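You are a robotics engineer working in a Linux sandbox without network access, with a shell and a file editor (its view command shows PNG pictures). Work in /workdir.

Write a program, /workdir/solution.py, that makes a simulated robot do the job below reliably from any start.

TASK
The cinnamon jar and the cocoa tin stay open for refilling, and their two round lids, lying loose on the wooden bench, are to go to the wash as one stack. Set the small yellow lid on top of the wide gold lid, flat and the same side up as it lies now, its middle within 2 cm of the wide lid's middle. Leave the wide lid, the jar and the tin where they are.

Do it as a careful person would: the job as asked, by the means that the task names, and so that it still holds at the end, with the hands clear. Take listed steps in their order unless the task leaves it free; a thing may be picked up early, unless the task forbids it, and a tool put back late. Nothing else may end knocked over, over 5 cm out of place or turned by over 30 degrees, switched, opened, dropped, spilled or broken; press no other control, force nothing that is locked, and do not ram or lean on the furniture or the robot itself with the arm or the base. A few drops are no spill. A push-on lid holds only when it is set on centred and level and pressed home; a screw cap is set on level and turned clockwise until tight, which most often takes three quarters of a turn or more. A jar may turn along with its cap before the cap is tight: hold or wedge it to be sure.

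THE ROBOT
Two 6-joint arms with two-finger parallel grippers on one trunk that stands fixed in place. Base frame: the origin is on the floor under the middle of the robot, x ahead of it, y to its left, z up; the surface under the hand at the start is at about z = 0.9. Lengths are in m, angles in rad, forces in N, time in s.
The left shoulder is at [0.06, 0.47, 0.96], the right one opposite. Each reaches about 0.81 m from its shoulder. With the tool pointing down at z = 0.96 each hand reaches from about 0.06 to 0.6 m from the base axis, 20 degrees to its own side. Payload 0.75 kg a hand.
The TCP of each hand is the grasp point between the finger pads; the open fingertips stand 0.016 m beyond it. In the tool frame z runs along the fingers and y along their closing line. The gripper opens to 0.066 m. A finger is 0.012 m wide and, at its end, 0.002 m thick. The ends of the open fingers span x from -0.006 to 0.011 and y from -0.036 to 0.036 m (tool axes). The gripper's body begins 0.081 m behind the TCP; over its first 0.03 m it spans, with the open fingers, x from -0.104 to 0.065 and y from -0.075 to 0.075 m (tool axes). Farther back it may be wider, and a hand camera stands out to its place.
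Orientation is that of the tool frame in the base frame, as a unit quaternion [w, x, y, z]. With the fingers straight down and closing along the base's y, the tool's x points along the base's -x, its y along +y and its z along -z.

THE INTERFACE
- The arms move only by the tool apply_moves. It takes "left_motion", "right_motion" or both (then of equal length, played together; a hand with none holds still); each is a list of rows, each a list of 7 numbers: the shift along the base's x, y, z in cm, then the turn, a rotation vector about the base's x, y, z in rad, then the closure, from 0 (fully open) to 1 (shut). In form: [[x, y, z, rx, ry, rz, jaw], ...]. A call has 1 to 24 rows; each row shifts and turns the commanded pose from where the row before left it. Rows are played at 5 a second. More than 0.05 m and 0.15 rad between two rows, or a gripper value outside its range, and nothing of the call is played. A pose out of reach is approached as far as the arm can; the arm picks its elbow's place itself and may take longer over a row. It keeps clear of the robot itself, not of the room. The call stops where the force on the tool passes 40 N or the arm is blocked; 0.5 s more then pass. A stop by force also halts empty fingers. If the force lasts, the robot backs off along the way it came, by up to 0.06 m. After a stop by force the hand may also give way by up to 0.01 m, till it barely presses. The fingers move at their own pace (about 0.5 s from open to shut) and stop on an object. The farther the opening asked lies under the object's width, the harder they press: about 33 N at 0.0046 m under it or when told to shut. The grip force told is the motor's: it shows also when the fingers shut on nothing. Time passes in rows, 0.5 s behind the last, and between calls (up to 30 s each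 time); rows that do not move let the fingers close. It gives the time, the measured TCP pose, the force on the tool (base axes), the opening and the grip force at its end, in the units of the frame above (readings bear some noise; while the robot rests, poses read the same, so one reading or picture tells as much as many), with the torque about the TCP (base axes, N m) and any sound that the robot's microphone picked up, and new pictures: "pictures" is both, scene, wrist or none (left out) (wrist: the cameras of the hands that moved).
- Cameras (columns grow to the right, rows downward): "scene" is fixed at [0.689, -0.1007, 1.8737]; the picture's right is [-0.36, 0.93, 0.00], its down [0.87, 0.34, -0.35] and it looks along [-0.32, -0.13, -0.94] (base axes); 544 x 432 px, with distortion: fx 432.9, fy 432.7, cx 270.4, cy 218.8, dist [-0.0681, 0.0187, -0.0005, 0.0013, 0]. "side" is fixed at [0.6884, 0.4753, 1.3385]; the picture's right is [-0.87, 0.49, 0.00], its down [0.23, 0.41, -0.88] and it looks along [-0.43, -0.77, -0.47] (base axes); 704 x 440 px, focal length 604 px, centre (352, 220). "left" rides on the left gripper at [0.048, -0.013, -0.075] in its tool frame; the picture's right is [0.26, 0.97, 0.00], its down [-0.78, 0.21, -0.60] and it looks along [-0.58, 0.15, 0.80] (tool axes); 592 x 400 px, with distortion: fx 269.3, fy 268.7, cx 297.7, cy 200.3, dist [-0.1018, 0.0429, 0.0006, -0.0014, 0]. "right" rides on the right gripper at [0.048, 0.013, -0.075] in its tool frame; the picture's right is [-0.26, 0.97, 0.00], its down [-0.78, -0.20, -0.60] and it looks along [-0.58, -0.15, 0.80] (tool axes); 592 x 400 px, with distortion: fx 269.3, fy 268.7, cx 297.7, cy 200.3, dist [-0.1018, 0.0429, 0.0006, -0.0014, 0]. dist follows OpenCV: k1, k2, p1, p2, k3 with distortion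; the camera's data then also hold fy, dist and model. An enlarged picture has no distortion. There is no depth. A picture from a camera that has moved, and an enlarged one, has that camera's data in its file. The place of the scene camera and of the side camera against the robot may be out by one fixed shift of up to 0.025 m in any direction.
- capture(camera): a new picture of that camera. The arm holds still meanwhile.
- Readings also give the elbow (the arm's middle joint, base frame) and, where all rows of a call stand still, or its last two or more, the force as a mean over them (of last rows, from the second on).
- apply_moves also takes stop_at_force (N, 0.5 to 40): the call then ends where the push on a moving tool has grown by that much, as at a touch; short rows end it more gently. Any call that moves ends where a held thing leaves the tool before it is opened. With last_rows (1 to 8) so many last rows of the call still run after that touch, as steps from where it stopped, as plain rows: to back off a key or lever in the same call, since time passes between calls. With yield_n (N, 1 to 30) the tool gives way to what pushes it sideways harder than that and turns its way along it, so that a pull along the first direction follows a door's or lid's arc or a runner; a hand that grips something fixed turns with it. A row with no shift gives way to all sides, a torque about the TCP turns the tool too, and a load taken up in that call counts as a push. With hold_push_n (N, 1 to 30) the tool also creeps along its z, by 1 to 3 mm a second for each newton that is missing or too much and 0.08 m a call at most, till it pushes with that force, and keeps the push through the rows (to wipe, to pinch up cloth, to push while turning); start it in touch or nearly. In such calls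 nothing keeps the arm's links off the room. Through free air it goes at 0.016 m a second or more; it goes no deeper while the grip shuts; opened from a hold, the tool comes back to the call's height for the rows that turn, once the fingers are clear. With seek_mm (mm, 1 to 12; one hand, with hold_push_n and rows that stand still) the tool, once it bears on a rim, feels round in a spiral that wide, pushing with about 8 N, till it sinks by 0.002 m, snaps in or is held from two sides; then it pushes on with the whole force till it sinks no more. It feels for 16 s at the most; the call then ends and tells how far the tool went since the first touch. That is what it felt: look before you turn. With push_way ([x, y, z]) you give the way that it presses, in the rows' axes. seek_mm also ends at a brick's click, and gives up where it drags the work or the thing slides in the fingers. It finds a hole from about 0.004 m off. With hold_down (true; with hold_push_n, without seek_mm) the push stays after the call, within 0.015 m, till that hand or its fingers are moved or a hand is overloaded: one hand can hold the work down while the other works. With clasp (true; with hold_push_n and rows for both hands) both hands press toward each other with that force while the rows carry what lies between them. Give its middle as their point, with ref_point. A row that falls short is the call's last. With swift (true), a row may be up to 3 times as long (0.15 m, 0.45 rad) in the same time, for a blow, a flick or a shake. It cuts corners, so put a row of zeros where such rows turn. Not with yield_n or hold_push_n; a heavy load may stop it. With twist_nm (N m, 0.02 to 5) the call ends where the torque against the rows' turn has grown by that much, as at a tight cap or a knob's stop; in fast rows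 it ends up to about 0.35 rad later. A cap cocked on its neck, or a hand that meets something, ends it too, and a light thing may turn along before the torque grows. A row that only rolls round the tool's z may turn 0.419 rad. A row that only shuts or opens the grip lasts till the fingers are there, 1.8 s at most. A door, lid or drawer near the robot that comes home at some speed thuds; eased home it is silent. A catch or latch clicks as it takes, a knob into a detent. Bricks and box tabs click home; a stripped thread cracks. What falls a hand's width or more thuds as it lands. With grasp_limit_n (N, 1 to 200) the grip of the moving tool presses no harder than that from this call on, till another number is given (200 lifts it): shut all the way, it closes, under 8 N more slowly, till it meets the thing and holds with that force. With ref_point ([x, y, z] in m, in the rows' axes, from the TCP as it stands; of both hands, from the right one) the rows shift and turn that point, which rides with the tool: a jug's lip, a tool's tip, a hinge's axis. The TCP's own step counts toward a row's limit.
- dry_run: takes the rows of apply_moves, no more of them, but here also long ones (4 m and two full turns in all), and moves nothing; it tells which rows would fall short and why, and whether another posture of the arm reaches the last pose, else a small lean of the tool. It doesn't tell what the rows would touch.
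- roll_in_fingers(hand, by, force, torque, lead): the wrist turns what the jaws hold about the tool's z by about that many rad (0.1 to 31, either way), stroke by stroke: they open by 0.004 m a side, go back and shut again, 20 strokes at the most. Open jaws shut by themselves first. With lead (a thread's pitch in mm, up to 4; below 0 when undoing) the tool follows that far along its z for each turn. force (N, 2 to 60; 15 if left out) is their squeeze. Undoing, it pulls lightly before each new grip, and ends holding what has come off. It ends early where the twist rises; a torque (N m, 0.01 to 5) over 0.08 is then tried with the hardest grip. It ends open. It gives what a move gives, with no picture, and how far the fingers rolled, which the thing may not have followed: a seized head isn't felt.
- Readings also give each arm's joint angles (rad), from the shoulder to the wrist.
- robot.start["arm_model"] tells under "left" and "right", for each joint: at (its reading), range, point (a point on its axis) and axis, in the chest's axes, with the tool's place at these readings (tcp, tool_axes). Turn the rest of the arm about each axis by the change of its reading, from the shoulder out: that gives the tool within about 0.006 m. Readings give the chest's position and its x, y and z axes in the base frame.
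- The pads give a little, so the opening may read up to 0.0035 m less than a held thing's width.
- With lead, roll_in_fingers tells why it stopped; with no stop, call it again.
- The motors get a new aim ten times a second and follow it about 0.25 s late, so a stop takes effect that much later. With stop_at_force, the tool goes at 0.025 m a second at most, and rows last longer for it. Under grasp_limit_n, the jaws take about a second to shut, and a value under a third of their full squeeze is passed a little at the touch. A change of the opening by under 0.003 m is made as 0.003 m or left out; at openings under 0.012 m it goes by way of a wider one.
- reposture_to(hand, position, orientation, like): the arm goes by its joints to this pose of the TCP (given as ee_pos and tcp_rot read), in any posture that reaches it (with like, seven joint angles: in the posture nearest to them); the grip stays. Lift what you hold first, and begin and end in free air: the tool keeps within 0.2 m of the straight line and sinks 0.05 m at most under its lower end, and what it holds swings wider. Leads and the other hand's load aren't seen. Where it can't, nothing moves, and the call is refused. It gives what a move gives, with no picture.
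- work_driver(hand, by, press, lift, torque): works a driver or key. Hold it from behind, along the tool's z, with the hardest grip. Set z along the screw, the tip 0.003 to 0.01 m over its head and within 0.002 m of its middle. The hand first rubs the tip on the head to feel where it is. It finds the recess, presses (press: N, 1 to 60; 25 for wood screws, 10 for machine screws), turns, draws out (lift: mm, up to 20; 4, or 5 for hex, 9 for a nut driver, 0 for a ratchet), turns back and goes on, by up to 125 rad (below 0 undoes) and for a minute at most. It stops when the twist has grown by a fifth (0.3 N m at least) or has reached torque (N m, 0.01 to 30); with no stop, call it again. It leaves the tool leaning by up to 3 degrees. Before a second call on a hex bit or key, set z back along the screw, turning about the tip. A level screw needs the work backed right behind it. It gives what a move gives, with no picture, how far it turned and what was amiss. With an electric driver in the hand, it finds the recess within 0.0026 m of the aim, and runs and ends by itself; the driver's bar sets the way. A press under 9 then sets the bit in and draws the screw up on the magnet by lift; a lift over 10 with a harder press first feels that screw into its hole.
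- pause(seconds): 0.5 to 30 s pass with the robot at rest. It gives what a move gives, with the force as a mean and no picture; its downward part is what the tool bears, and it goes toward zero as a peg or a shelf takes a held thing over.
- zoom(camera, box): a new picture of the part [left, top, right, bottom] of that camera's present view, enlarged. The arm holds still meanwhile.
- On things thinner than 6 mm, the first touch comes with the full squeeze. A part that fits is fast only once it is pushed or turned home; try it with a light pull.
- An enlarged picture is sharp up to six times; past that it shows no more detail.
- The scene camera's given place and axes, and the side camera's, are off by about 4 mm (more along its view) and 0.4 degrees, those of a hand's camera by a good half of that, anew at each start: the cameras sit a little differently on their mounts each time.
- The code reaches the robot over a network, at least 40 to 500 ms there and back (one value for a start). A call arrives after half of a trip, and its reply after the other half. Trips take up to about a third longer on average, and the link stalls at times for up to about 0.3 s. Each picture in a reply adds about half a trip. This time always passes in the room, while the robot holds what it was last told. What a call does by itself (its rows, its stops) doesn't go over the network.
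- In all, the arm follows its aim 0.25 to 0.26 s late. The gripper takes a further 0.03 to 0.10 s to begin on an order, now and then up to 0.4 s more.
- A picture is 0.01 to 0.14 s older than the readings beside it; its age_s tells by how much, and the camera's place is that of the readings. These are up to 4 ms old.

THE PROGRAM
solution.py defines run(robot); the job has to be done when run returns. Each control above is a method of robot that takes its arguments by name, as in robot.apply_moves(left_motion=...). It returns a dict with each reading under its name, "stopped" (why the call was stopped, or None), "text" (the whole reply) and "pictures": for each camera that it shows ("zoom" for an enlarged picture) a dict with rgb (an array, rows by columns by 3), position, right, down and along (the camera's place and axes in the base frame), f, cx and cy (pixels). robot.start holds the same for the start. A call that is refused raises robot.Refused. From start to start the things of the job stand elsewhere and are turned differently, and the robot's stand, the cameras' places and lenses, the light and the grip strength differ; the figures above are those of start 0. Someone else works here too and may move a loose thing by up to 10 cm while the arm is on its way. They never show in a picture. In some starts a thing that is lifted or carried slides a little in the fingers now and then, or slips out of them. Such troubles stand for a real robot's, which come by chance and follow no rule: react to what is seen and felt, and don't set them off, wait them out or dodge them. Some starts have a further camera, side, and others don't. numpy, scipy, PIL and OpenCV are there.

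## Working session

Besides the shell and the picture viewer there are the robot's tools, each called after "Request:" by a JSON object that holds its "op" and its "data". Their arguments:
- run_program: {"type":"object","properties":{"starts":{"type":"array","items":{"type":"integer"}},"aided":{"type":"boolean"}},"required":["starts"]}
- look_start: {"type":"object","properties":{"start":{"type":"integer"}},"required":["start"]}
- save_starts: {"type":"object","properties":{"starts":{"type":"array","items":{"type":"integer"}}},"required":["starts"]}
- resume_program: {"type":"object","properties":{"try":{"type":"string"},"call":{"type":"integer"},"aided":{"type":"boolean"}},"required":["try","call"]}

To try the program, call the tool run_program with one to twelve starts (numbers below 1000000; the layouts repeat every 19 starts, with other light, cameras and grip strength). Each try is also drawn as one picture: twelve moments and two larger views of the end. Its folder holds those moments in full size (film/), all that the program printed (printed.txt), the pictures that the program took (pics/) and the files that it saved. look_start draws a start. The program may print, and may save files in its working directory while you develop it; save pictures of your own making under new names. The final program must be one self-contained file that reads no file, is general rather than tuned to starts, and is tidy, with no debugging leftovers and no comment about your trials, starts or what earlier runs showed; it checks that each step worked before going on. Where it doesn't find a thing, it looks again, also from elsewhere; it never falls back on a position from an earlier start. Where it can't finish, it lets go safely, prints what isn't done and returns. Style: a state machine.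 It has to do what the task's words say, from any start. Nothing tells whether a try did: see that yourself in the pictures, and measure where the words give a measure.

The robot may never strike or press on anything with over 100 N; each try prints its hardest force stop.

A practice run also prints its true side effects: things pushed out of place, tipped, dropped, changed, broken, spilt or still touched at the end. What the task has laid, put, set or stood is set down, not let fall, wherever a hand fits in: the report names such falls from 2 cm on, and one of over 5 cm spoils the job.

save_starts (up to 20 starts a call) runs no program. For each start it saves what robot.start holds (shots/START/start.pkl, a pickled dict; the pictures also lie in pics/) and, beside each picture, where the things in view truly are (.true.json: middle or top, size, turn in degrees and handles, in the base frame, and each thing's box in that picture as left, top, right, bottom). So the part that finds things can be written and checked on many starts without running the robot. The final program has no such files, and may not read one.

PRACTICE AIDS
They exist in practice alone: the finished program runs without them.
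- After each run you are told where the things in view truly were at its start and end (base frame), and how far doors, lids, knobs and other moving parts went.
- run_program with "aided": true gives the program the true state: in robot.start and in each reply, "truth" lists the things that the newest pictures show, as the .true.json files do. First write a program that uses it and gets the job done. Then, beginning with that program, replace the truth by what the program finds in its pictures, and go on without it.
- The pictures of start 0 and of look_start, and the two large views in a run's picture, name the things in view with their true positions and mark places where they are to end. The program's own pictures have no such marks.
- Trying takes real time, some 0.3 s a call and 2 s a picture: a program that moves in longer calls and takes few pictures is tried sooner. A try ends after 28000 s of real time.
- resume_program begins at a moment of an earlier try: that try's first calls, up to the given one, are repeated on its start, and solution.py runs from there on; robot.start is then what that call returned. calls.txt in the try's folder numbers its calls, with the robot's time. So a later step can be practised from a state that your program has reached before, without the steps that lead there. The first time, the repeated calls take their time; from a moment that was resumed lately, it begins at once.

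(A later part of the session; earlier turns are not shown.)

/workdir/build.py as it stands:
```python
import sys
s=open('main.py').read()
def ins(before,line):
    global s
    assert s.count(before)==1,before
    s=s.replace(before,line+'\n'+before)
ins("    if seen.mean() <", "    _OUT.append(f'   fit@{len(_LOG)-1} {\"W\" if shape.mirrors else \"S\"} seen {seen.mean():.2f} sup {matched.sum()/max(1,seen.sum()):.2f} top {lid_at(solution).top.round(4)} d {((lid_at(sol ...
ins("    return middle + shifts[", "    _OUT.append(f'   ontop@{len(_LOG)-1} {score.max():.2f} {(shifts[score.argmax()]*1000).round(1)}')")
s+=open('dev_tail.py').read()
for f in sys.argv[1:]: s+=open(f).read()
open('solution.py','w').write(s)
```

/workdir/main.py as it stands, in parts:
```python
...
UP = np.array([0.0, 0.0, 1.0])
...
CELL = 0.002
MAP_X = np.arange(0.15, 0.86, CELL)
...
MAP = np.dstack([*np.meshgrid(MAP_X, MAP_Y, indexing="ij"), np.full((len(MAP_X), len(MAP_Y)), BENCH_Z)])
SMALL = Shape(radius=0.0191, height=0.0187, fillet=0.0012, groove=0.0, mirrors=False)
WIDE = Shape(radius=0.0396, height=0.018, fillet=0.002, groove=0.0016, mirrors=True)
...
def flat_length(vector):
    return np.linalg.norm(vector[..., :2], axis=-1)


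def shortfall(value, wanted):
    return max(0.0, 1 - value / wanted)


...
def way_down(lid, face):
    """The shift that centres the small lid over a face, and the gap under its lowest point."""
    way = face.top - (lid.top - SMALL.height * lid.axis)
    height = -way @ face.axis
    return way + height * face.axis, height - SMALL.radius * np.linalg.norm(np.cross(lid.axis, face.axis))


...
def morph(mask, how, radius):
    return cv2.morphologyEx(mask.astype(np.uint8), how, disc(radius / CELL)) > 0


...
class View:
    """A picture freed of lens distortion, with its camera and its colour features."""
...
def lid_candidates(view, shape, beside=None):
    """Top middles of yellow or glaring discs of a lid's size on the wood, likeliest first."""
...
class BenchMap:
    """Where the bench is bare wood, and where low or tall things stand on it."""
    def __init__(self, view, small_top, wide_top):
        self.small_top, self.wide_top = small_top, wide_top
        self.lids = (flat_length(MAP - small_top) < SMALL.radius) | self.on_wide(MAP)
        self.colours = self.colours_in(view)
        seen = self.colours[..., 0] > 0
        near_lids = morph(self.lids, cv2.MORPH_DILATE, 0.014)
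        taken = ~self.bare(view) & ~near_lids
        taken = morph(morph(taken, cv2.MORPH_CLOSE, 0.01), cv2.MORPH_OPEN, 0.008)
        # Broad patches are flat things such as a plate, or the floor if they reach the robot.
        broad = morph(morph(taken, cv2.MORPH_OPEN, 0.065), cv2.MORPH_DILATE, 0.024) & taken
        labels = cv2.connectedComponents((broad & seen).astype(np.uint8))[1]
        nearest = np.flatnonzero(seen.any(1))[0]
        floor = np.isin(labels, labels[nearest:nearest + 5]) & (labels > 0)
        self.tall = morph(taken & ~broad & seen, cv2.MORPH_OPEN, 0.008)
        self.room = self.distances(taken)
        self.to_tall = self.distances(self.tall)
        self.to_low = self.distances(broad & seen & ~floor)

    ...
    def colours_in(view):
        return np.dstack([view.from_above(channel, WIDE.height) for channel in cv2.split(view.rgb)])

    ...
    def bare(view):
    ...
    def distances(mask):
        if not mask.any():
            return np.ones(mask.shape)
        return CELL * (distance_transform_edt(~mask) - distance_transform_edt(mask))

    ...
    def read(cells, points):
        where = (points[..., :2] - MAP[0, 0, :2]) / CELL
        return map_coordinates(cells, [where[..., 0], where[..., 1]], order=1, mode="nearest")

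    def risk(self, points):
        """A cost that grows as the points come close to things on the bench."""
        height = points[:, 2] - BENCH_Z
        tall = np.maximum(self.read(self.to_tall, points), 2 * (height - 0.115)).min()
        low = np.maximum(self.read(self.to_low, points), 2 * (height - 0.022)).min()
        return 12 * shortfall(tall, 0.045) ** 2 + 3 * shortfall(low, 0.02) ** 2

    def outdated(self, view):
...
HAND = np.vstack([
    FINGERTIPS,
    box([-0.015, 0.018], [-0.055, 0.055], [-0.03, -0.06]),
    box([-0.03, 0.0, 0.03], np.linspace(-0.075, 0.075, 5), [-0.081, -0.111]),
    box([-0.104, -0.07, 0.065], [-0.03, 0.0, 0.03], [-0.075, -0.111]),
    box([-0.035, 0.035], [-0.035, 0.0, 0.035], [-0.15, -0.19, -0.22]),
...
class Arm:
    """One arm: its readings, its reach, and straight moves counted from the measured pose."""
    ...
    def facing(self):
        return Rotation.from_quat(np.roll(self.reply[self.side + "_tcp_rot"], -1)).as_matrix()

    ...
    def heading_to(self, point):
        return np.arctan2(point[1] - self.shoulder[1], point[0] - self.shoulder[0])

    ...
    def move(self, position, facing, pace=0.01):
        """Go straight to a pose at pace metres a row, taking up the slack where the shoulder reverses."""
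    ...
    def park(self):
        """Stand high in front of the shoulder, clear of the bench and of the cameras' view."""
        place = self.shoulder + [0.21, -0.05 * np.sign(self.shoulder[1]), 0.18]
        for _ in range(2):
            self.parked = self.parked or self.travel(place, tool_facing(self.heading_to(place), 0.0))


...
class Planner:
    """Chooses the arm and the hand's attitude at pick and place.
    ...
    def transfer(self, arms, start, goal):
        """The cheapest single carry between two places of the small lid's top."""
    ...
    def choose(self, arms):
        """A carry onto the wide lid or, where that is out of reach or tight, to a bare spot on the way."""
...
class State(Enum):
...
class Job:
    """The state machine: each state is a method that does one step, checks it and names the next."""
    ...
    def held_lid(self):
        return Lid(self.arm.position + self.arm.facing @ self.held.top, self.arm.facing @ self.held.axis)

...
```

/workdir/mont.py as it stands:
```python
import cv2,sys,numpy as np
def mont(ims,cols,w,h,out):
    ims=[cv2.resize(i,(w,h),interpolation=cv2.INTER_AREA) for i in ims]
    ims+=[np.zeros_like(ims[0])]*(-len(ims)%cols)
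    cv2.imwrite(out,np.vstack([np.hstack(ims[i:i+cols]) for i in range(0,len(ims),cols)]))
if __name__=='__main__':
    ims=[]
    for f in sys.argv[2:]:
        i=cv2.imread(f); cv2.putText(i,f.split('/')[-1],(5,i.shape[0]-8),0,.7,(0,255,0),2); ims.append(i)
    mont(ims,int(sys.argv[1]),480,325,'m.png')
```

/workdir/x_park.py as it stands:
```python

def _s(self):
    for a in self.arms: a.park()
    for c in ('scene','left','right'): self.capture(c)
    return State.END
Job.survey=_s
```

View /workdir/m.png

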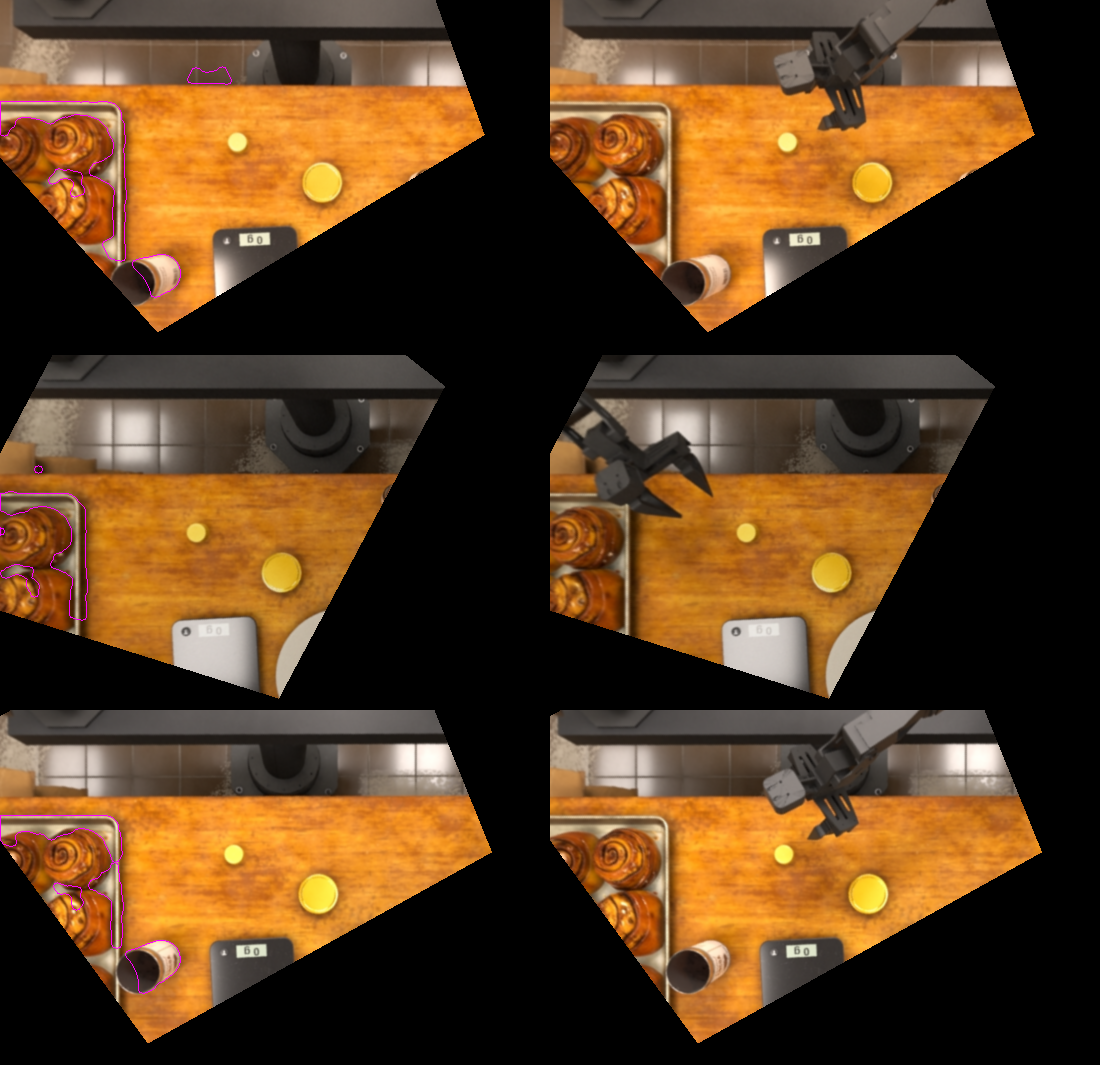

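```bash
cd /workdir && python3 build.py x_park.py
```

```text
(no output)
```

Request:
{"op": "run_program", "data": {"starts": [10,16,5056,19,12], "aided": true}}

```text
start 10: the program ran to its end; ended at 11 s after 9 calls; force stops 0; side effects: none; picture: runs/009_start10/film.png
truly, at the start (base frame, m): lid middle [0.45, -0.09, 0.909], turned -90.0 degrees; lid middle [0.53, 0.08, 0.909], turned -90.0 degrees; cinnamon roll middle [0.461, -0.399, 0.931]; cinnamon jar middle [0.531, 0.276, 0.95], turned -1.0 degrees; kitchen scale tare button middle [0.647, -0.11, 0.919], slid to -0.0 (shut 0.0, open 0.002); cinnamon roll middle [0.594, -0.397, 0.932]; cinnamon roll middle [0.469, -0.518, 0.93]; utensil drawer middle [0.521, 0.1, 0.765], slid to 0.0 (shut 0.0, open 0.38); cocoa tin middle [0.716, -0.247, 0.963], turned 58.0 degrees
truly, at the end (base frame, m): lid middle [0.45, -0.09, 0.909], turned -90.0 degrees; lid middle [0.53, 0.08, 0.909], turned -90.0 degrees; cinnamon roll middle [0.461, -0.399, 0.931]; cinnamon roll middle [0.469, -0.518, 0.93]; cinnamon jar middle [0.531, 0.276, 0.95], turned -1.0 degrees; cinnamon roll middle [0.465, -0.645, 0.932]; cinnamon roll middle [0.594, -0.397, 0.932]; cinnamon roll middle [0.592, -0.518, 0.929]; cinnamon roll middle [0.599, -0.632, 0.933]; cinnamon roll middle [0.455, -0.767, 0.929]
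truly, parts that move: kitchen scale tare button slides from 0 (shut) to 2 (open) mm: -0 at the start, -0 to -0 on the way, -0 at the end; utensil drawer slides from 0 (shut) to 380 (open) mm: 0 at the start, 0 to 0 on the way, 0 at the end

start 16: the program ran to its end; ended at 12 s after 9 calls; force stops 0; side effects: none; picture: runs/009_start16/film.png
truly, at the start (base frame, m): lid middle [0.5, -0.14, 0.909], turned -90.0 degrees; lid middle [0.58, 0.03, 0.909], turned -90.0 degrees; cinnamon jar middle [0.433, 0.252, 0.95], turned -106.0 degrees; cinnamon roll middle [0.511, -0.449, 0.931]; utensil drawer middle [0.571, 0.05, 0.765], slid to 0.0 (shut 0.0, open 0.38); kitchen scale tare button middle [0.697, -0.16, 0.919], slid to -0.0 (shut 0.0, open 0.002)
truly, at the end (base frame, m): lid middle [0.5, -0.14, 0.909], turned -90.0 degrees; lid middle [0.58, 0.03, 0.909], turned -90.0 degrees; cinnamon jar middle [0.433, 0.252, 0.95], turned -106.0 degrees; cinnamon roll middle [0.511, -0.449, 0.931]; cinnamon roll middle [0.519, -0.568, 0.93]; cinnamon roll middle [0.515, -0.695, 0.932]; cinnamon roll middle [0.644, -0.447, 0.932]
truly, parts that move: utensil drawer slides from 0 (shut) to 380 (open) mm: 0 at the start, 0 to 0 on the way, 0 at the end; kitchen scale tare button slides from 0 (shut) to 2 (open) mm: -0 at the start, -0 to -0 on the way, -0 at the end

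start 5056: the program ran to its end; ended at 15 s after 9 calls; force stops 0; side effects: none; picture: runs/009_start5056/film.png
truly, at the start (base frame, m): lid middle [0.45, -0.09, 0.909], turned -90.0 degrees; lid middle [0.53, 0.08, 0.909], turned -90.0 degrees; cinnamon jar middle [0.476, 0.224, 0.95], turned 85.0 degrees; cinnamon roll middle [0.461, -0.399, 0.931]; cocoa tin middle [0.628, -0.245, 0.963], turned 91.0 degrees; kitchen scale tare button middle [0.647, -0.11, 0.919], slid to -0.0 (shut 0.0, open 0.002); utensil drawer middle [0.521, 0.1, 0.765], slid to 0.0 (shut 0.0, open 0.38)
truly, at the end (base frame, m): lid middle [0.45, -0.09, 0.909], turned -90.0 degrees; lid middle [0.53, 0.08, 0.909], turned -90.0 degrees; cinnamon roll middle [0.461, -0.399, 0.931]; cinnamon roll middle [0.469, -0.518, 0.93]; cinnamon jar middle [0.476, 0.224, 0.95], turned 85.0 degrees; cinnamon roll middle [0.465, -0.645, 0.932]; cinnamon roll middle [0.594, -0.397, 0.932]; cinnamon roll middle [0.592, -0.518, 0.929]; cocoa tin middle [0.628, -0.245, 0.963], turned 91.0 degrees; cinnamon roll middle [0.599, -0.632, 0.933]; cinnamon roll middle [0.455, -0.767, 0.929]
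truly, parts that move: kitchen scale tare button slides from 0 (shut) to 2 (open) mm: -0 at the start, -0 to -0 on the way, -0 at the end; utensil drawer slides from 0 (shut) to 380 (open) mm: 0 at the start, 0 to 0 on the way, 0 at the end

start 19: the program ran to its end; ended at 11 s after 9 calls; force stops 0; side effects: none; picture: runs/009_start19/film.png
truly, at the start (base frame, m): lid middle [0.5, -0.14, 0.909], turned -90.0 degrees; lid middle [0.58, 0.03, 0.909], turned -90.0 degrees; cinnamon jar middle [0.499, 0.171, 0.95], turned 70.0 degrees; cinnamon roll middle [0.511, -0.449, 0.931]; cocoa tin middle [0.68, -0.301, 0.963], turned -164.0 degrees; kitchen scale tare button middle [0.697, -0.159, 0.919], slid to -0.0 (shut 0.0, open 0.002); cinnamon roll middle [0.644, -0.446, 0.932]; cinnamon roll middle [0.519, -0.568, 0.93]; utensil drawer middle [0.571, 0.05, 0.765], slid to 0.0 (shut 0.0, open 0.38)
truly, at the end (base frame, m): lid middle [0.5, -0.14, 0.909], turned -90.0 degrees; lid middle [0.58, 0.03, 0.909], turned -90.0 degrees; cinnamon roll middle [0.511, -0.449, 0.931]; cinnamon roll middle [0.519, -0.568, 0.93]; cinnamon jar middle [0.499, 0.171, 0.95], turned 70.0 degrees; cinnamon roll middle [0.515, -0.695, 0.932]; cinnamon roll middle [0.644, -0.446, 0.932]
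truly, parts that move: kitchen scale tare button slides from 0 (shut) to 2 (open) mm: -0 at the start, -0 to -0 on the way, -0 at the end; utensil drawer slides from 0 (shut) to 380 (open) mm: 0 at the start, 0 to 0 on the way, 0 at the end

start 12: the program ran to its end; ended at 11 s after 9 calls; force stops 0; side effects: none; picture: runs/009_start12/film.png
truly, at the start (base frame, m): lid middle [0.35, -0.14, 0.909], turned -90.0 degrees; lid middle [0.43, 0.03, 0.909], turned -90.0 degrees; cocoa tin middle [0.499, -0.292, 0.963], turned -114.0 degrees; cinnamon jar middle [0.311, 0.241, 0.95], turned 76.0 degrees; kitchen scale tare button middle [0.547, -0.159, 0.919], slid to -0.0 (shut 0.0, open 0.002); cinnamon roll middle [0.361, -0.449, 0.931]; cinnamon roll middle [0.494, -0.446, 0.932]; utensil drawer middle [0.421, 0.05, 0.765], slid to 0.0 (shut 0.0, open 0.38); kitchen scale middle [0.63, -0.1, 0.909], turned -87.0 degrees; cinnamon roll middle [0.369, -0.568, 0.93]; cinnamon roll middle [0.637, -0.443, 0.931]; dinner plate middle [0.635, 0.155, 0.912], turned -90.0 degrees; cinnamon roll middle [0.492, -0.568, 0.929]
truly, at the end (base frame, m): lid middle [0.35, -0.14, 0.909], turned -90.0 degrees; lid middle [0.43, 0.03, 0.909], turned -90.0 degrees; cinnamon roll middle [0.361, -0.449, 0.931]; cinnamon jar middle [0.311, 0.241, 0.95], turned 76.0 degrees; cinnamon roll middle [0.369, -0.568, 0.93]; cinnamon roll middle [0.494, -0.446, 0.932]; cocoa tin middle [0.499, -0.292, 0.963], turned -114.0 degrees; cinnamon roll middle [0.492, -0.568, 0.929]; dial middle [0.54, 0.55, 0.948], turned to 0.0 degrees (shut 0.0, open 355.0); cinnamon roll middle [0.365, -0.695, 0.932]; measuring jug middle [0.59, 0.4, 0.972], turned 110.0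 degrees; kitchen timer middle [0.54, 0.55, 0.917], turned -80.0 degrees; cinnamon roll middle [0.499, -0.682, 0.933]; cinnamon roll middle [0.637, -0.443, 0.931]; tool drawer middle [0.421, 0.57, 0.765], slid to 0.0 (shut 0.0, open 0.38); sheet pan middle [0.5, -0.7, 0.912], turned -90.0 degrees
truly, parts that move: kitchen scale tare button slides from 0 (shut) to 2 (open) mm: -0 at the start, -0 to -0 on the way, -0 at the end; utensil drawer slides from 0 (shut) to 380 (open) mm: 0 at the start, 0 to 0 on the way, 0 at the end; dial turns from 0 (shut) to 355 (open) degrees: 0 at the start, 0 to 0 on the way, 0 at the end; tool drawer slides from 0 (shut) to 380 (open) mm: 0 at the start, 0 to 0 on the way, 0 at the end
```

```bash
cd /workdir && cat > t13.py <<'EOF'
from main import *
import pickle,glob
from mont import mont
jars=pickle.load(open('jars.pkl','rb')); ims=[]
for d in sorted(glob.glob('runs/009_*')):
    L=pickle.load(open(d+'/log.pkl','rb')); n=int(d.split('start')[1])
    for l in L[-3:]:
        (c,p),=l[2]['pictures'].items(); v=View(p)
        im=BenchMap.colours_in(v)[...,::-1].astype(np.uint8).copy()
        taken=morph(morph(~BenchMap.bare(v), cv2.MORPH_CLOSE, 0.01), cv2.MORPH_OPEN, 0.008)
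        cv2.drawContours(im,cv2.findContours(taken.astype(np.uint8),cv2.RETR_LIST,cv2.CHAIN_APPROX_NONE)[0],-1,(255,0,255),2)
        j=(jars[n%19][:2]-MAP[0,0,:2])/CELL; cv2.circle(im,(int(j[1]),int(j[0])),11,(0,255,0),2); ims.append(im)
mont(ims,3,380,215,'m.png')
EOF
python3 t13.py
```

```text
(no output)
```

View /workdir/m.png

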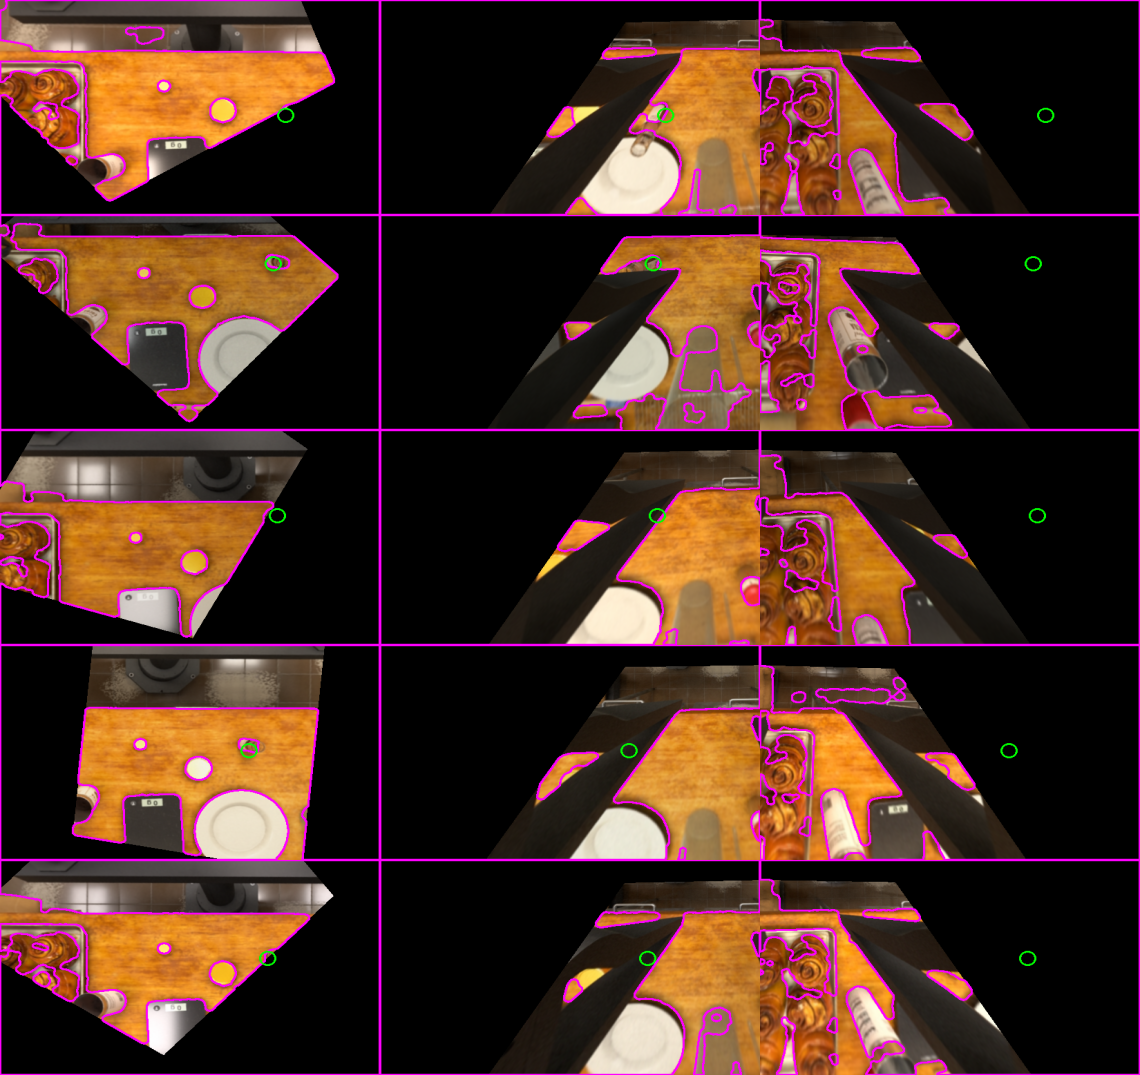

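```bash
cd /workdir && python3 - <<'EOF'
s=open('/workdir/main.py').read()
def rep(a,b):
    global s
    assert s.count(a)==1,(s.count(a),a)
    s=s.replace(a,b)
rep('''        self.tall = morph(taken''','''        front = np.flatnonzero(morph(~taken, cv2.MORPH_OPEN, 0.03).any(1))[0]
        self.to_unseen = self.distances(~seen & (MAP[..., 0] > MAP_X[front]))
        self.tall = morph(taken''')
rep('''        return 12 * shortfall(tall, 0.045) ** 2 + 3 * shortfall(low, 0.02) ** 2
''','''        unseen = np.maximum(self.read(self.to_unseen, points), 2 * (height - 0.115)).min()
        return 12 * shortfall(tall, 0.045) ** 2 + 3 * shortfall(low, 0.02) ** 2 + min(1.5, shortfall(unseen, 0.04))
''')
rep('"""A cost that grows as the points come close to things on the bench."""','"""A cost that grows as the points come close to things on the bench, or to unseen parts of it."""')
open('/workdir/main.py','w').write(s)
EOF
cat > t14.py <<'EOF'
from main import *
import pickle,glob
jars=pickle.load(open('jars.pkl','rb'))
class Rb: pass
done=set()
for d in sorted(glob.glob('runs/00[6-9]_*')+glob.glob('runs/0[1-9]?_*')):
    n=int(d.split('start')[1])
    if n in done: continue
    done.add(n); L=pickle.load(open(d+'/log.pkl','rb')); r=Rb(); r.start=L[0][2]
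    v=View(next(l for l in L if l[0]=='capture')[2]['pictures']['scene'])
    w=next(lid_candidates(v,WIDE)); sm=next(lid_candidates(v,SMALL,w)); b=BenchMap(v,sm,w)
    p=Planner(b,np.zeros(3),[]).choose([Arm(r,'left'),Arm(r,'right')])
    sw=lambda x:int(np.degrees(np.arctan2(x.facing[1,2],x.facing[0,2])-p.arm.heading_to(x.top)).round())
    pts=np.vstack([p.place.top-bk*p.place.facing[:,2]+HAND@p.place.facing.T for bk in (0,.03,.06,.1)])
    cl=np.hypot(np.maximum(flat_length(pts-jars[n%19])-.022,0),np.maximum(pts[:,2]-1,0)).min()
    print(n,p.arm.side[0],round(np.degrees(p.lean)),f'{p.cost:.1f}',sw(p.pick),sw(p.place),'relay' if p.place.top[2]<.93 else '',f'jar {cl*1000:.0f}',end=' | ')
EOF
python3 t14.py
```

```text
1 r 40 0.7 0 0  jar 43 | 13 l 37 0.2 0 0  jar 119 | 15 r 46 2.4 0 15  jar 38 | 17 l 52 1.2 0 0  jar 52 | 2 l 34 0.9 0 45  jar 44 | 5042 l 52 1.3 0 0  jar 104 | 10 l 34 0.3 -15 15  jar 76 | 11 r 34 0.0 0 0  jar 234 | 16 r 43 1.4 0 0  jar 199 | 18 r 43 0.9 0 0  jar 214 | 3 r 34 0.1 -15 0  jar 102 | 4 r 37 0.4 -15 0  jar 112 | 5 r 40 0.8 0 0  jar 158 | 6 l 37 0.2 0 0  jar 41 | 8 r 40 0.7 0 0  jar 207 | 9 l 46 0.9 0 0  jar 51 | 101 l 43 0.7 0 15  jar 78 | 123456 l 34 0.0 0 0  jar 130 | 2345 r 37 0.2 0 0  jar 228 | 31337 l 34 0.0 0 0  jar 39 | 77001 l 34 0.1 0 15  jar 149 | 999001 r 43 1.2 0 0  jar 86 | 12 l 34 0.0 0 0  jar 73 | 19 r 43 1.0 -15 0  jar 95 | 5056 l 34 1.5 0 30  jar 24 | 
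```

```bash
cd /workdir && python3 - <<'EOF'
s=open('/workdir/main.py').read()
a=s.index("        return 12 * shortfall(tall"); b=s.index("\n",a)
s=s[:a]+'''        return (12 * shortfall(tall, 0.045) ** 2 + 3 * shortfall(low, 0.02) ** 2
                + min(3.5, 3 * shortfall(unseen, 0.045)))'''+s[b:]
open('/workdir/main.py','w').write(s)
EOF
cat > mkfault.py <<'EOF'
import pickle,sys
tab={}
for a in sys.argv[1:]:
    n,f=a.split('='); tab[tuple(round(x,3) for x in pickle.load(open(f'shots/{n}/start.pkl','rb'))['pictures']['scene']['position'])]=f
open('x_fault.py','w').write('''
_TAB=%r
def _fault(s): return _TAB.get(tuple(round(x,3) for x in s.robot.start['pictures']['scene']['position']),'none').split(',')
_used=[]
_lower=Job.lower
def lower(s):
    f=_fault(s)
    if f[0] in('off','drop') and not _used:
        _used.append(1); R=s.arm.facing; d=np.array([float(f[1]),float(f[2]),0])/1000
        for k in range(2):
            aside,gap=way_down(s.held_lid(),s.target); s.arm.move(s.arm.position+aside+d+(0.02-gap)*UP,R)
        if f[0]=='off':
            for k in range(2):
                aside,gap=way_down(s.held_lid(),s.target); s.arm.move(s.arm.position+aside+d-gap*UP,R,0.005)
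        return State.RELEASE
    return _lower(s)
Job.lower=lower
_find=Job.find
def find(s,camera,view,shape,beside=None):
    f=_fault(s)
    if f[0]=='blind' and camera in f[1:]: return None,None
    return _find(s,camera,view,shape,beside)
Job.find=find
_survey=Job.survey
def survey(s):
    r=_survey(s); f=_fault(s)
    if f[0]=='fake' and not _used:
        _used.append(1); s.bench.wide_top=s.bench.wide_top+np.array([float(f[1]),float(f[2]),0])/1000
    return r
Job.survey=survey
_plan=Job.plan
def plan(s):
    f=_fault(s)
    if f[0]=='put' and not s.tried:
        s.route=Planner(s.bench,s.offset,[]).transfer(s.arms,s.bench.small_top,s.bench.small_top+np.array([float(f[1]),float(f[2]),0])/1000)
        s.arm=s.route.arm
        for a in s.arms:
            if a is not s.arm: a.park()
        return State.REACH
    return _plan(s)
Job.plan=plan
'''%tab)
EOF
python3 mkfault.py 20=off,-12,20 21=off,20,-15 22=off,-20,-40 23=drop,-20,-45 24=drop,-28,-60 25=blind,scene,side 26=fake,-50,-30 5056=none && python3 build.py x_fault.py
```

```text
(no output)
```

Request:
{"op": "run_program", "data": {"starts": [20,21,22,23,24,25,26], "aided": true}}

```text
start 20: the program ran to its end; ended at 103 s after 84 calls; force stops 0; side effects: none; picture: runs/010_start20/film.png
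truly, at the start (base frame, m): lid middle [0.45, -0.14, 0.909], turned -90.0 degrees; lid middle [0.53, 0.03, 0.909], turned -90.0 degrees; cinnamon jar middle [0.455, 0.125, 0.95], turned 60.0 degrees; cinnamon roll middle [0.461, -0.449, 0.931]; cocoa tin middle [0.635, -0.277, 0.963], turned -100.0 degrees; cinnamon roll middle [0.594, -0.446, 0.932]; kitchen scale tare button middle [0.647, -0.159, 0.919], slid to -0.0 (shut 0.0, open 0.002); cinnamon roll middle [0.469, -0.568, 0.93]; utensil drawer middle [0.521, 0.05, 0.765], slid to 0.0 (shut 0.0, open 0.38); cinnamon roll middle [0.592, -0.568, 0.929]; kitchen scale middle [0.73, -0.1, 0.909], turned -87.0 degrees; cinnamon roll middle [0.737, -0.443, 0.931]
truly, at the end (base frame, m): lid middle [0.532, 0.027, 0.927], turned -103.0 degrees; lid middle [0.531, 0.029, 0.909], turned -91.0 degrees; cinnamon roll middle [0.461, -0.449, 0.931]; cinnamon roll middle [0.469, -0.568, 0.93]; cinnamon roll middle [0.594, -0.446, 0.932]; cinnamon roll middle [0.465, -0.695, 0.932]; cinnamon jar middle [0.455, 0.125, 0.95], turned 60.0 degrees; cinnamon roll middle [0.592, -0.568, 0.929]; cocoa tin middle [0.635, -0.277, 0.963], turned -100.0 degrees; dial middle [0.64, 0.55, 0.948], turned to 0.0 degrees (shut 0.0, open 355.0)
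truly, parts that move: kitchen scale tare button slides from 0 (shut) to 2 (open) mm: -0 at the start, -0 to -0 on the way, -0 at the end; utensil drawer slides from 0 (shut) to 380 (open) mm: 0 at the start, 0 to 0 on the way, 0 at the end; dial turns from 0 (shut) to 355 (open) degrees: 0 at the start, 0 to 0 on the way, 0 at the end; induction plate heat dial turns from 210 (shut) to 0 (open) degrees: 210 at the start, 210 to 210 on the way, 210 at the end
The lids are stacked, 3 mm off centre.

start 21: the program ran to its end; ended at 128 s after 81 calls; force stops 0; side effects: none; picture: runs/010_start21/film.png
truly, at the start (base frame, m): lid middle [0.45, -0.09, 0.909], turned -90.0 degrees; lid middle [0.53, 0.08, 0.909], turned -90.0 degrees; cinnamon jar middle [0.476, 0.224, 0.95], turned 85.0 degrees; cinnamon roll middle [0.461, -0.399, 0.931]; cocoa tin middle [0.628, -0.245, 0.963], turned 91.0 degrees; kitchen scale tare button middle [0.647, -0.11, 0.919], slid to -0.0 (shut 0.0, open 0.002); utensil drawer middle [0.521, 0.1, 0.765], slid to 0.0 (shut 0.0, open 0.38); cinnamon roll middle [0.594, -0.397, 0.932]; cinnamon roll middle [0.469, -0.518, 0.93]
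truly, at the end (base frame, m): lid middle [0.533, 0.077, 0.927], turned -26.0 degrees; lid middle [0.53, 0.08, 0.909], turned -90.0 degrees; cinnamon roll middle [0.461, -0.399, 0.931]; cinnamon roll middle [0.469, -0.518, 0.93]; cinnamon jar middle [0.476, 0.224, 0.95], turned 85.0 degrees; cinnamon roll middle [0.465, -0.645, 0.932]; cinnamon roll middle [0.594, -0.397, 0.932]; cinnamon roll middle [0.592, -0.518, 0.929]; cocoa tin middle [0.628, -0.245, 0.963], turned 91.0 degrees; cinnamon roll middle [0.599, -0.632, 0.933]; cinnamon roll middle [0.455, -0.767, 0.929]
truly, parts that move: kitchen scale tare button slides from 0 (shut) to 2 (open) mm: -0 at the start, -0 to -0 on the way, -0 at the end; utensil drawer slides from 0 (shut) to 380 (open) mm: 0 at the start, 0 to 0 on the way, 0 at the end; induction plate heat dial turns from 210 (shut) to 0 (open) degrees: 210 at the start, 210 to 210 on the way, 210 at the end
The lids are stacked, 4 mm off centre.

start 22: the program ran to its end; ended at 132 s after 85 calls; force stops 0; side effects: none; picture: runs/010_start22/film.png
truly, at the start (base frame, m): lid middle [0.4, -0.14, 0.909], turned -90.0 degrees; lid middle [0.48, 0.03, 0.909], turned -90.0 degrees; cinnamon jar middle [0.359, 0.191, 0.95], turned -21.0 degrees; cocoa tin middle [0.566, -0.27, 0.963], turned -48.0 degrees; cinnamon roll middle [0.411, -0.449, 0.931]; kitchen scale tare button middle [0.597, -0.159, 0.919], slid to -0.0 (shut 0.0, open 0.002); cinnamon roll middle [0.544, -0.446, 0.932]; utensil drawer middle [0.471, 0.05, 0.765], slid to 0.0 (shut 0.0, open 0.38); kitchen scale middle [0.68, -0.1, 0.909], turned -87.0 degrees; cinnamon roll middle [0.419, -0.568, 0.93]; cinnamon roll middle [0.542,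 -0.568, 0.929]; cinnamon roll middle [0.687, -0.443, 0.931]; dinner plate middle [0.685, 0.155, 0.912], turned -90.0 degrees
truly, at the end (base frame, m): lid middle [0.479, 0.037, 0.927], turned -113.0 degrees; lid middle [0.482, 0.033, 0.909], turned -92.0 degrees; cinnamon roll middle [0.411, -0.449, 0.931]; cinnamon roll middle [0.419, -0.568, 0.93]; cinnamon jar middle [0.359, 0.191, 0.95], turned -21.0 degrees; cinnamon roll middle [0.544, -0.446, 0.932]; cinnamon roll middle [0.415, -0.695, 0.932]; cinnamon roll middle [0.542, -0.568, 0.929]; cocoa tin middle [0.566, -0.27, 0.963], turned -48.0 degrees; dial middle [0.59, 0.55, 0.948], turned to 0.0 degrees (shut 0.0, open 355.0); kitchen timer middle [0.59, 0.55, 0.917], turned -80.0 degrees; measuring jug middle [0.64, 0.4, 0.972], turned 110.0 degrees; cinnamon roll middle [0.549, -0.682, 0.933]
truly, parts that move: kitchen scale tare button slides from 0 (shut) to 2 (open) mm: -0 at the start, -0 to -0 on the way, -0 at the end; utensil drawer slides from 0 (shut) to 380 (open) mm: 0 at the start, 0 to 0 on the way, 0 at the end; dial turns from 0 (shut) to 355 (open) degrees: 0 at the start, 0 to 0 on the way, 0 at the end
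The lids are stacked, 6 mm off centre.

start 23: the program ran to its end; ended at 167 s after 104 calls; force stops 0; side effects: none; picture: runs/010_start23/film.png
truly, at the start (base frame, m): lid middle [0.45, -0.14, 0.909], turned -90.0 degrees; lid middle [0.53, 0.03, 0.909], turned -90.0 degrees; cinnamon jar middle [0.404, 0.186, 0.95], turned 156.0 degrees; utensil drawer middle [0.521, 0.05, 0.765], slid to 0.0 (shut 0.0, open 0.38); cocoa tin middle [0.595, -0.296, 0.963], turned -150.0 degrees; cinnamon roll middle [0.461, -0.449, 0.931]; kitchen scale tare button middle [0.647, -0.159, 0.919], slid to -0.0 (shut 0.0, open 0.002)
truly, at the end (base frame, m): lid middle [0.534, 0.036, 0.927], turned -108.0 degrees; lid middle [0.539, 0.038, 0.909], turned -90.0 degrees; cinnamon roll middle [0.461, -0.449, 0.931]; cinnamon roll middle [0.469, -0.568, 0.93]; cinnamon jar middle [0.404, 0.186, 0.95], turned 156.0 degrees; cinnamon roll middle [0.594, -0.446, 0.932]; cinnamon roll middle [0.465, -0.695, 0.932]; cocoa tin middle [0.595, -0.296, 0.963], turned -150.0 degrees; cinnamon roll middle [0.592, -0.568, 0.929]; dial middle [0.64, 0.55, 0.948], turned to 0.0 degrees (shut 0.0, open 355.0)
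truly, parts that move: utensil drawer slides from 0 (shut) to 380 (open) mm: 0 at the start, 0 to 0 on the way, 0 at the end; kitchen scale tare button slides from 0 (shut) to 2 (open) mm: -0 at the start, -0 to -0 on the way, -0 at the end; dial turns from 0 (shut) to 355 (open) degrees: 0 at the start, 0 to 0 on the way, 0 at the end
Setback: the small lid is no longer before the fingers.
The lids are stacked, 6 mm off centre.

start 24: the program ran to its end; ended at 109 s after 80 calls; force stops 0; side effects: none; picture: runs/010_start24/film.png
truly, at the start (base frame, m): lid middle [0.45, -0.14, 0.909], turned -90.0 degrees; lid middle [0.53, 0.03, 0.909], turned -90.0 degrees; cinnamon jar middle [0.421, 0.242, 0.95], turned 0.0 degrees; cinnamon roll middle [0.461, -0.449, 0.931]; kitchen scale tare button middle [0.647, -0.16, 0.919], slid to -0.0 (shut 0.0, open 0.002); utensil drawer middle [0.521, 0.05, 0.765], slid to 0.0 (shut 0.0, open 0.38); cinnamon roll middle [0.594, -0.447, 0.932]
truly, at the end (base frame, m): lid middle [0.529, 0.028, 0.927], turned -82.0 degrees; lid middle [0.53, 0.03, 0.909], turned -90.0 degrees; cinnamon roll middle [0.461, -0.449, 0.931]; cinnamon jar middle [0.421, 0.242, 0.95], turned 0.0 degrees; cinnamon roll middle [0.469, -0.568, 0.93]; cinnamon roll middle [0.594, -0.447, 0.932]; cinnamon roll middle [0.465, -0.695, 0.932]; cinnamon roll middle [0.592, -0.568, 0.929]; dial middle [0.64, 0.55, 0.948], turned to 0.0 degrees (shut 0.0, open 355.0)
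truly, parts that move: kitchen scale tare button slides from 0 (shut) to 2 (open) mm: -0 at the start, -0 to -0 on the way, -0 at the end; utensil drawer slides from 0 (shut) to 380 (open) mm: 0 at the start, 0 to 0 on the way, 0 at the end; dial turns from 0 (shut) to 355 (open) degrees: 0 at the start, 0 to 0 on the way, 0 at the end; induction plate heat dial turns from 210 (shut) to 0 (open) degrees: 210 at the start, 210 to 210 on the way, 210 at the end
The lids are stacked, 2 mm off centre.

start 25: the program ran to its end; ended at 698 s after 444 calls; force stops 0; side effects: none; picture: runs/010_start25/film.png
truly, at the start (base frame, m): lid middle [0.45, -0.09, 0.909], turned -90.0 degrees; lid middle [0.53, 0.08, 0.909], turned -90.0 degrees; cinnamon jar middle [0.495, 0.267, 0.95], turned -175.0 degrees; cocoa tin middle [0.594, -0.219, 0.963], turned -45.0 degrees; cinnamon roll middle [0.461, -0.399, 0.931]; kitchen scale tare button middle [0.647, -0.109, 0.919], slid to -0.0 (shut 0.0, open 0.002); cinnamon roll middle [0.594, -0.396, 0.932]; utensil drawer middle [0.521, 0.1, 0.765], slid to 0.0 (shut 0.0, open 0.38); cinnamon roll middle [0.469, -0.518, 0.93]
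truly, at the end (base frame, m): lid middle [0.467, -0.093, 0.909], turned -91.0 degrees; lid middle [0.53, 0.08, 0.909], turned -90.0 degrees; cinnamon roll middle [0.461, -0.399, 0.931]; cinnamon roll middle [0.469, -0.518, 0.93]; cinnamon jar middle [0.495, 0.267, 0.95], turned -175.0 degrees; cinnamon roll middle [0.465, -0.645, 0.932]; cinnamon roll middle [0.594, -0.396, 0.932]; cinnamon roll middle [0.592, -0.518, 0.929]; cocoa tin middle [0.594, -0.219, 0.963], turned -45.0 degrees; cinnamon roll middle [0.599, -0.632, 0.933]; cinnamon roll middle [0.455, -0.767, 0.929]
truly, parts that move: kitchen scale tare button slides from 0 (shut) to 2 (open) mm: -0 at the start, -0 to -0 on the way, -0 at the end; utensil drawer slides from 0 (shut) to 380 (open) mm: 0 at the start, 0 to 0 on the way, 0 at the end; dial turns from 0 (shut) to 355 (open) degrees: 0 at the start, 0 to 0 on the way, 0 at the end
Setback: something on the bench has moved.
Setback: something on the bench has moved.
Setback: something on the bench has moved.
Setback: something on the bench has moved.
Setback: something on the bench has moved.
Setback: something on the bench has moved.
Setback: something on the bench has moved.
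Setback: something on the bench has moved.
Setback: something on the bench has moved.
Setback: something on the bench has moved.
Setback: 10 rounds did not stack the lids.
Not done: the small lid is not seen on the middle of the wide lid; 10 rounds did not stack the lids.

start 26: the program ran to its end; ended at 60 s after 49 calls; force stops 0; side effects: none; picture: runs/010_start26/film.png
truly, at the start (base frame, m): lid middle [0.5, -0.09, 0.909], turned -90.0 degrees; lid middle [0.58, 0.08, 0.909], turned -90.0 degrees; cinnamon roll middle [0.511, -0.399, 0.931]; cinnamon roll middle [0.644, -0.396, 0.932]; cinnamon jar middle [0.579, 0.322, 0.95], turned -177.0 degrees; kitchen scale tare button middle [0.697, -0.109, 0.919], slid to -0.0 (shut 0.0, open 0.002); cinnamon roll middle [0.519, -0.518, 0.93]
truly, at the end (base frame, m): lid middle [0.579, 0.083, 0.927], turned -80.0 degrees; lid middle [0.581, 0.079, 0.909], turned -90.0 degrees; cinnamon roll middle [0.511, -0.399, 0.931]; cinnamon roll middle [0.519, -0.518, 0.93]; cinnamon jar middle [0.579, 0.322, 0.95], turned -177.0 degrees; cinnamon roll middle [0.515, -0.645, 0.932]; cinnamon roll middle [0.644, -0.396, 0.932]; cinnamon roll middle [0.642, -0.518, 0.929]
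truly, parts that move: kitchen scale tare button slides from 0 (shut) to 2 (open) mm: -0 at the start, -0 to -0 on the way, -0 at the end; utensil drawer slides from 0 (shut) to 380 (open) mm: 0 at the start, 0 to 0 on the way, 0 at the end
The lids are stacked, 3 mm off centre.
```

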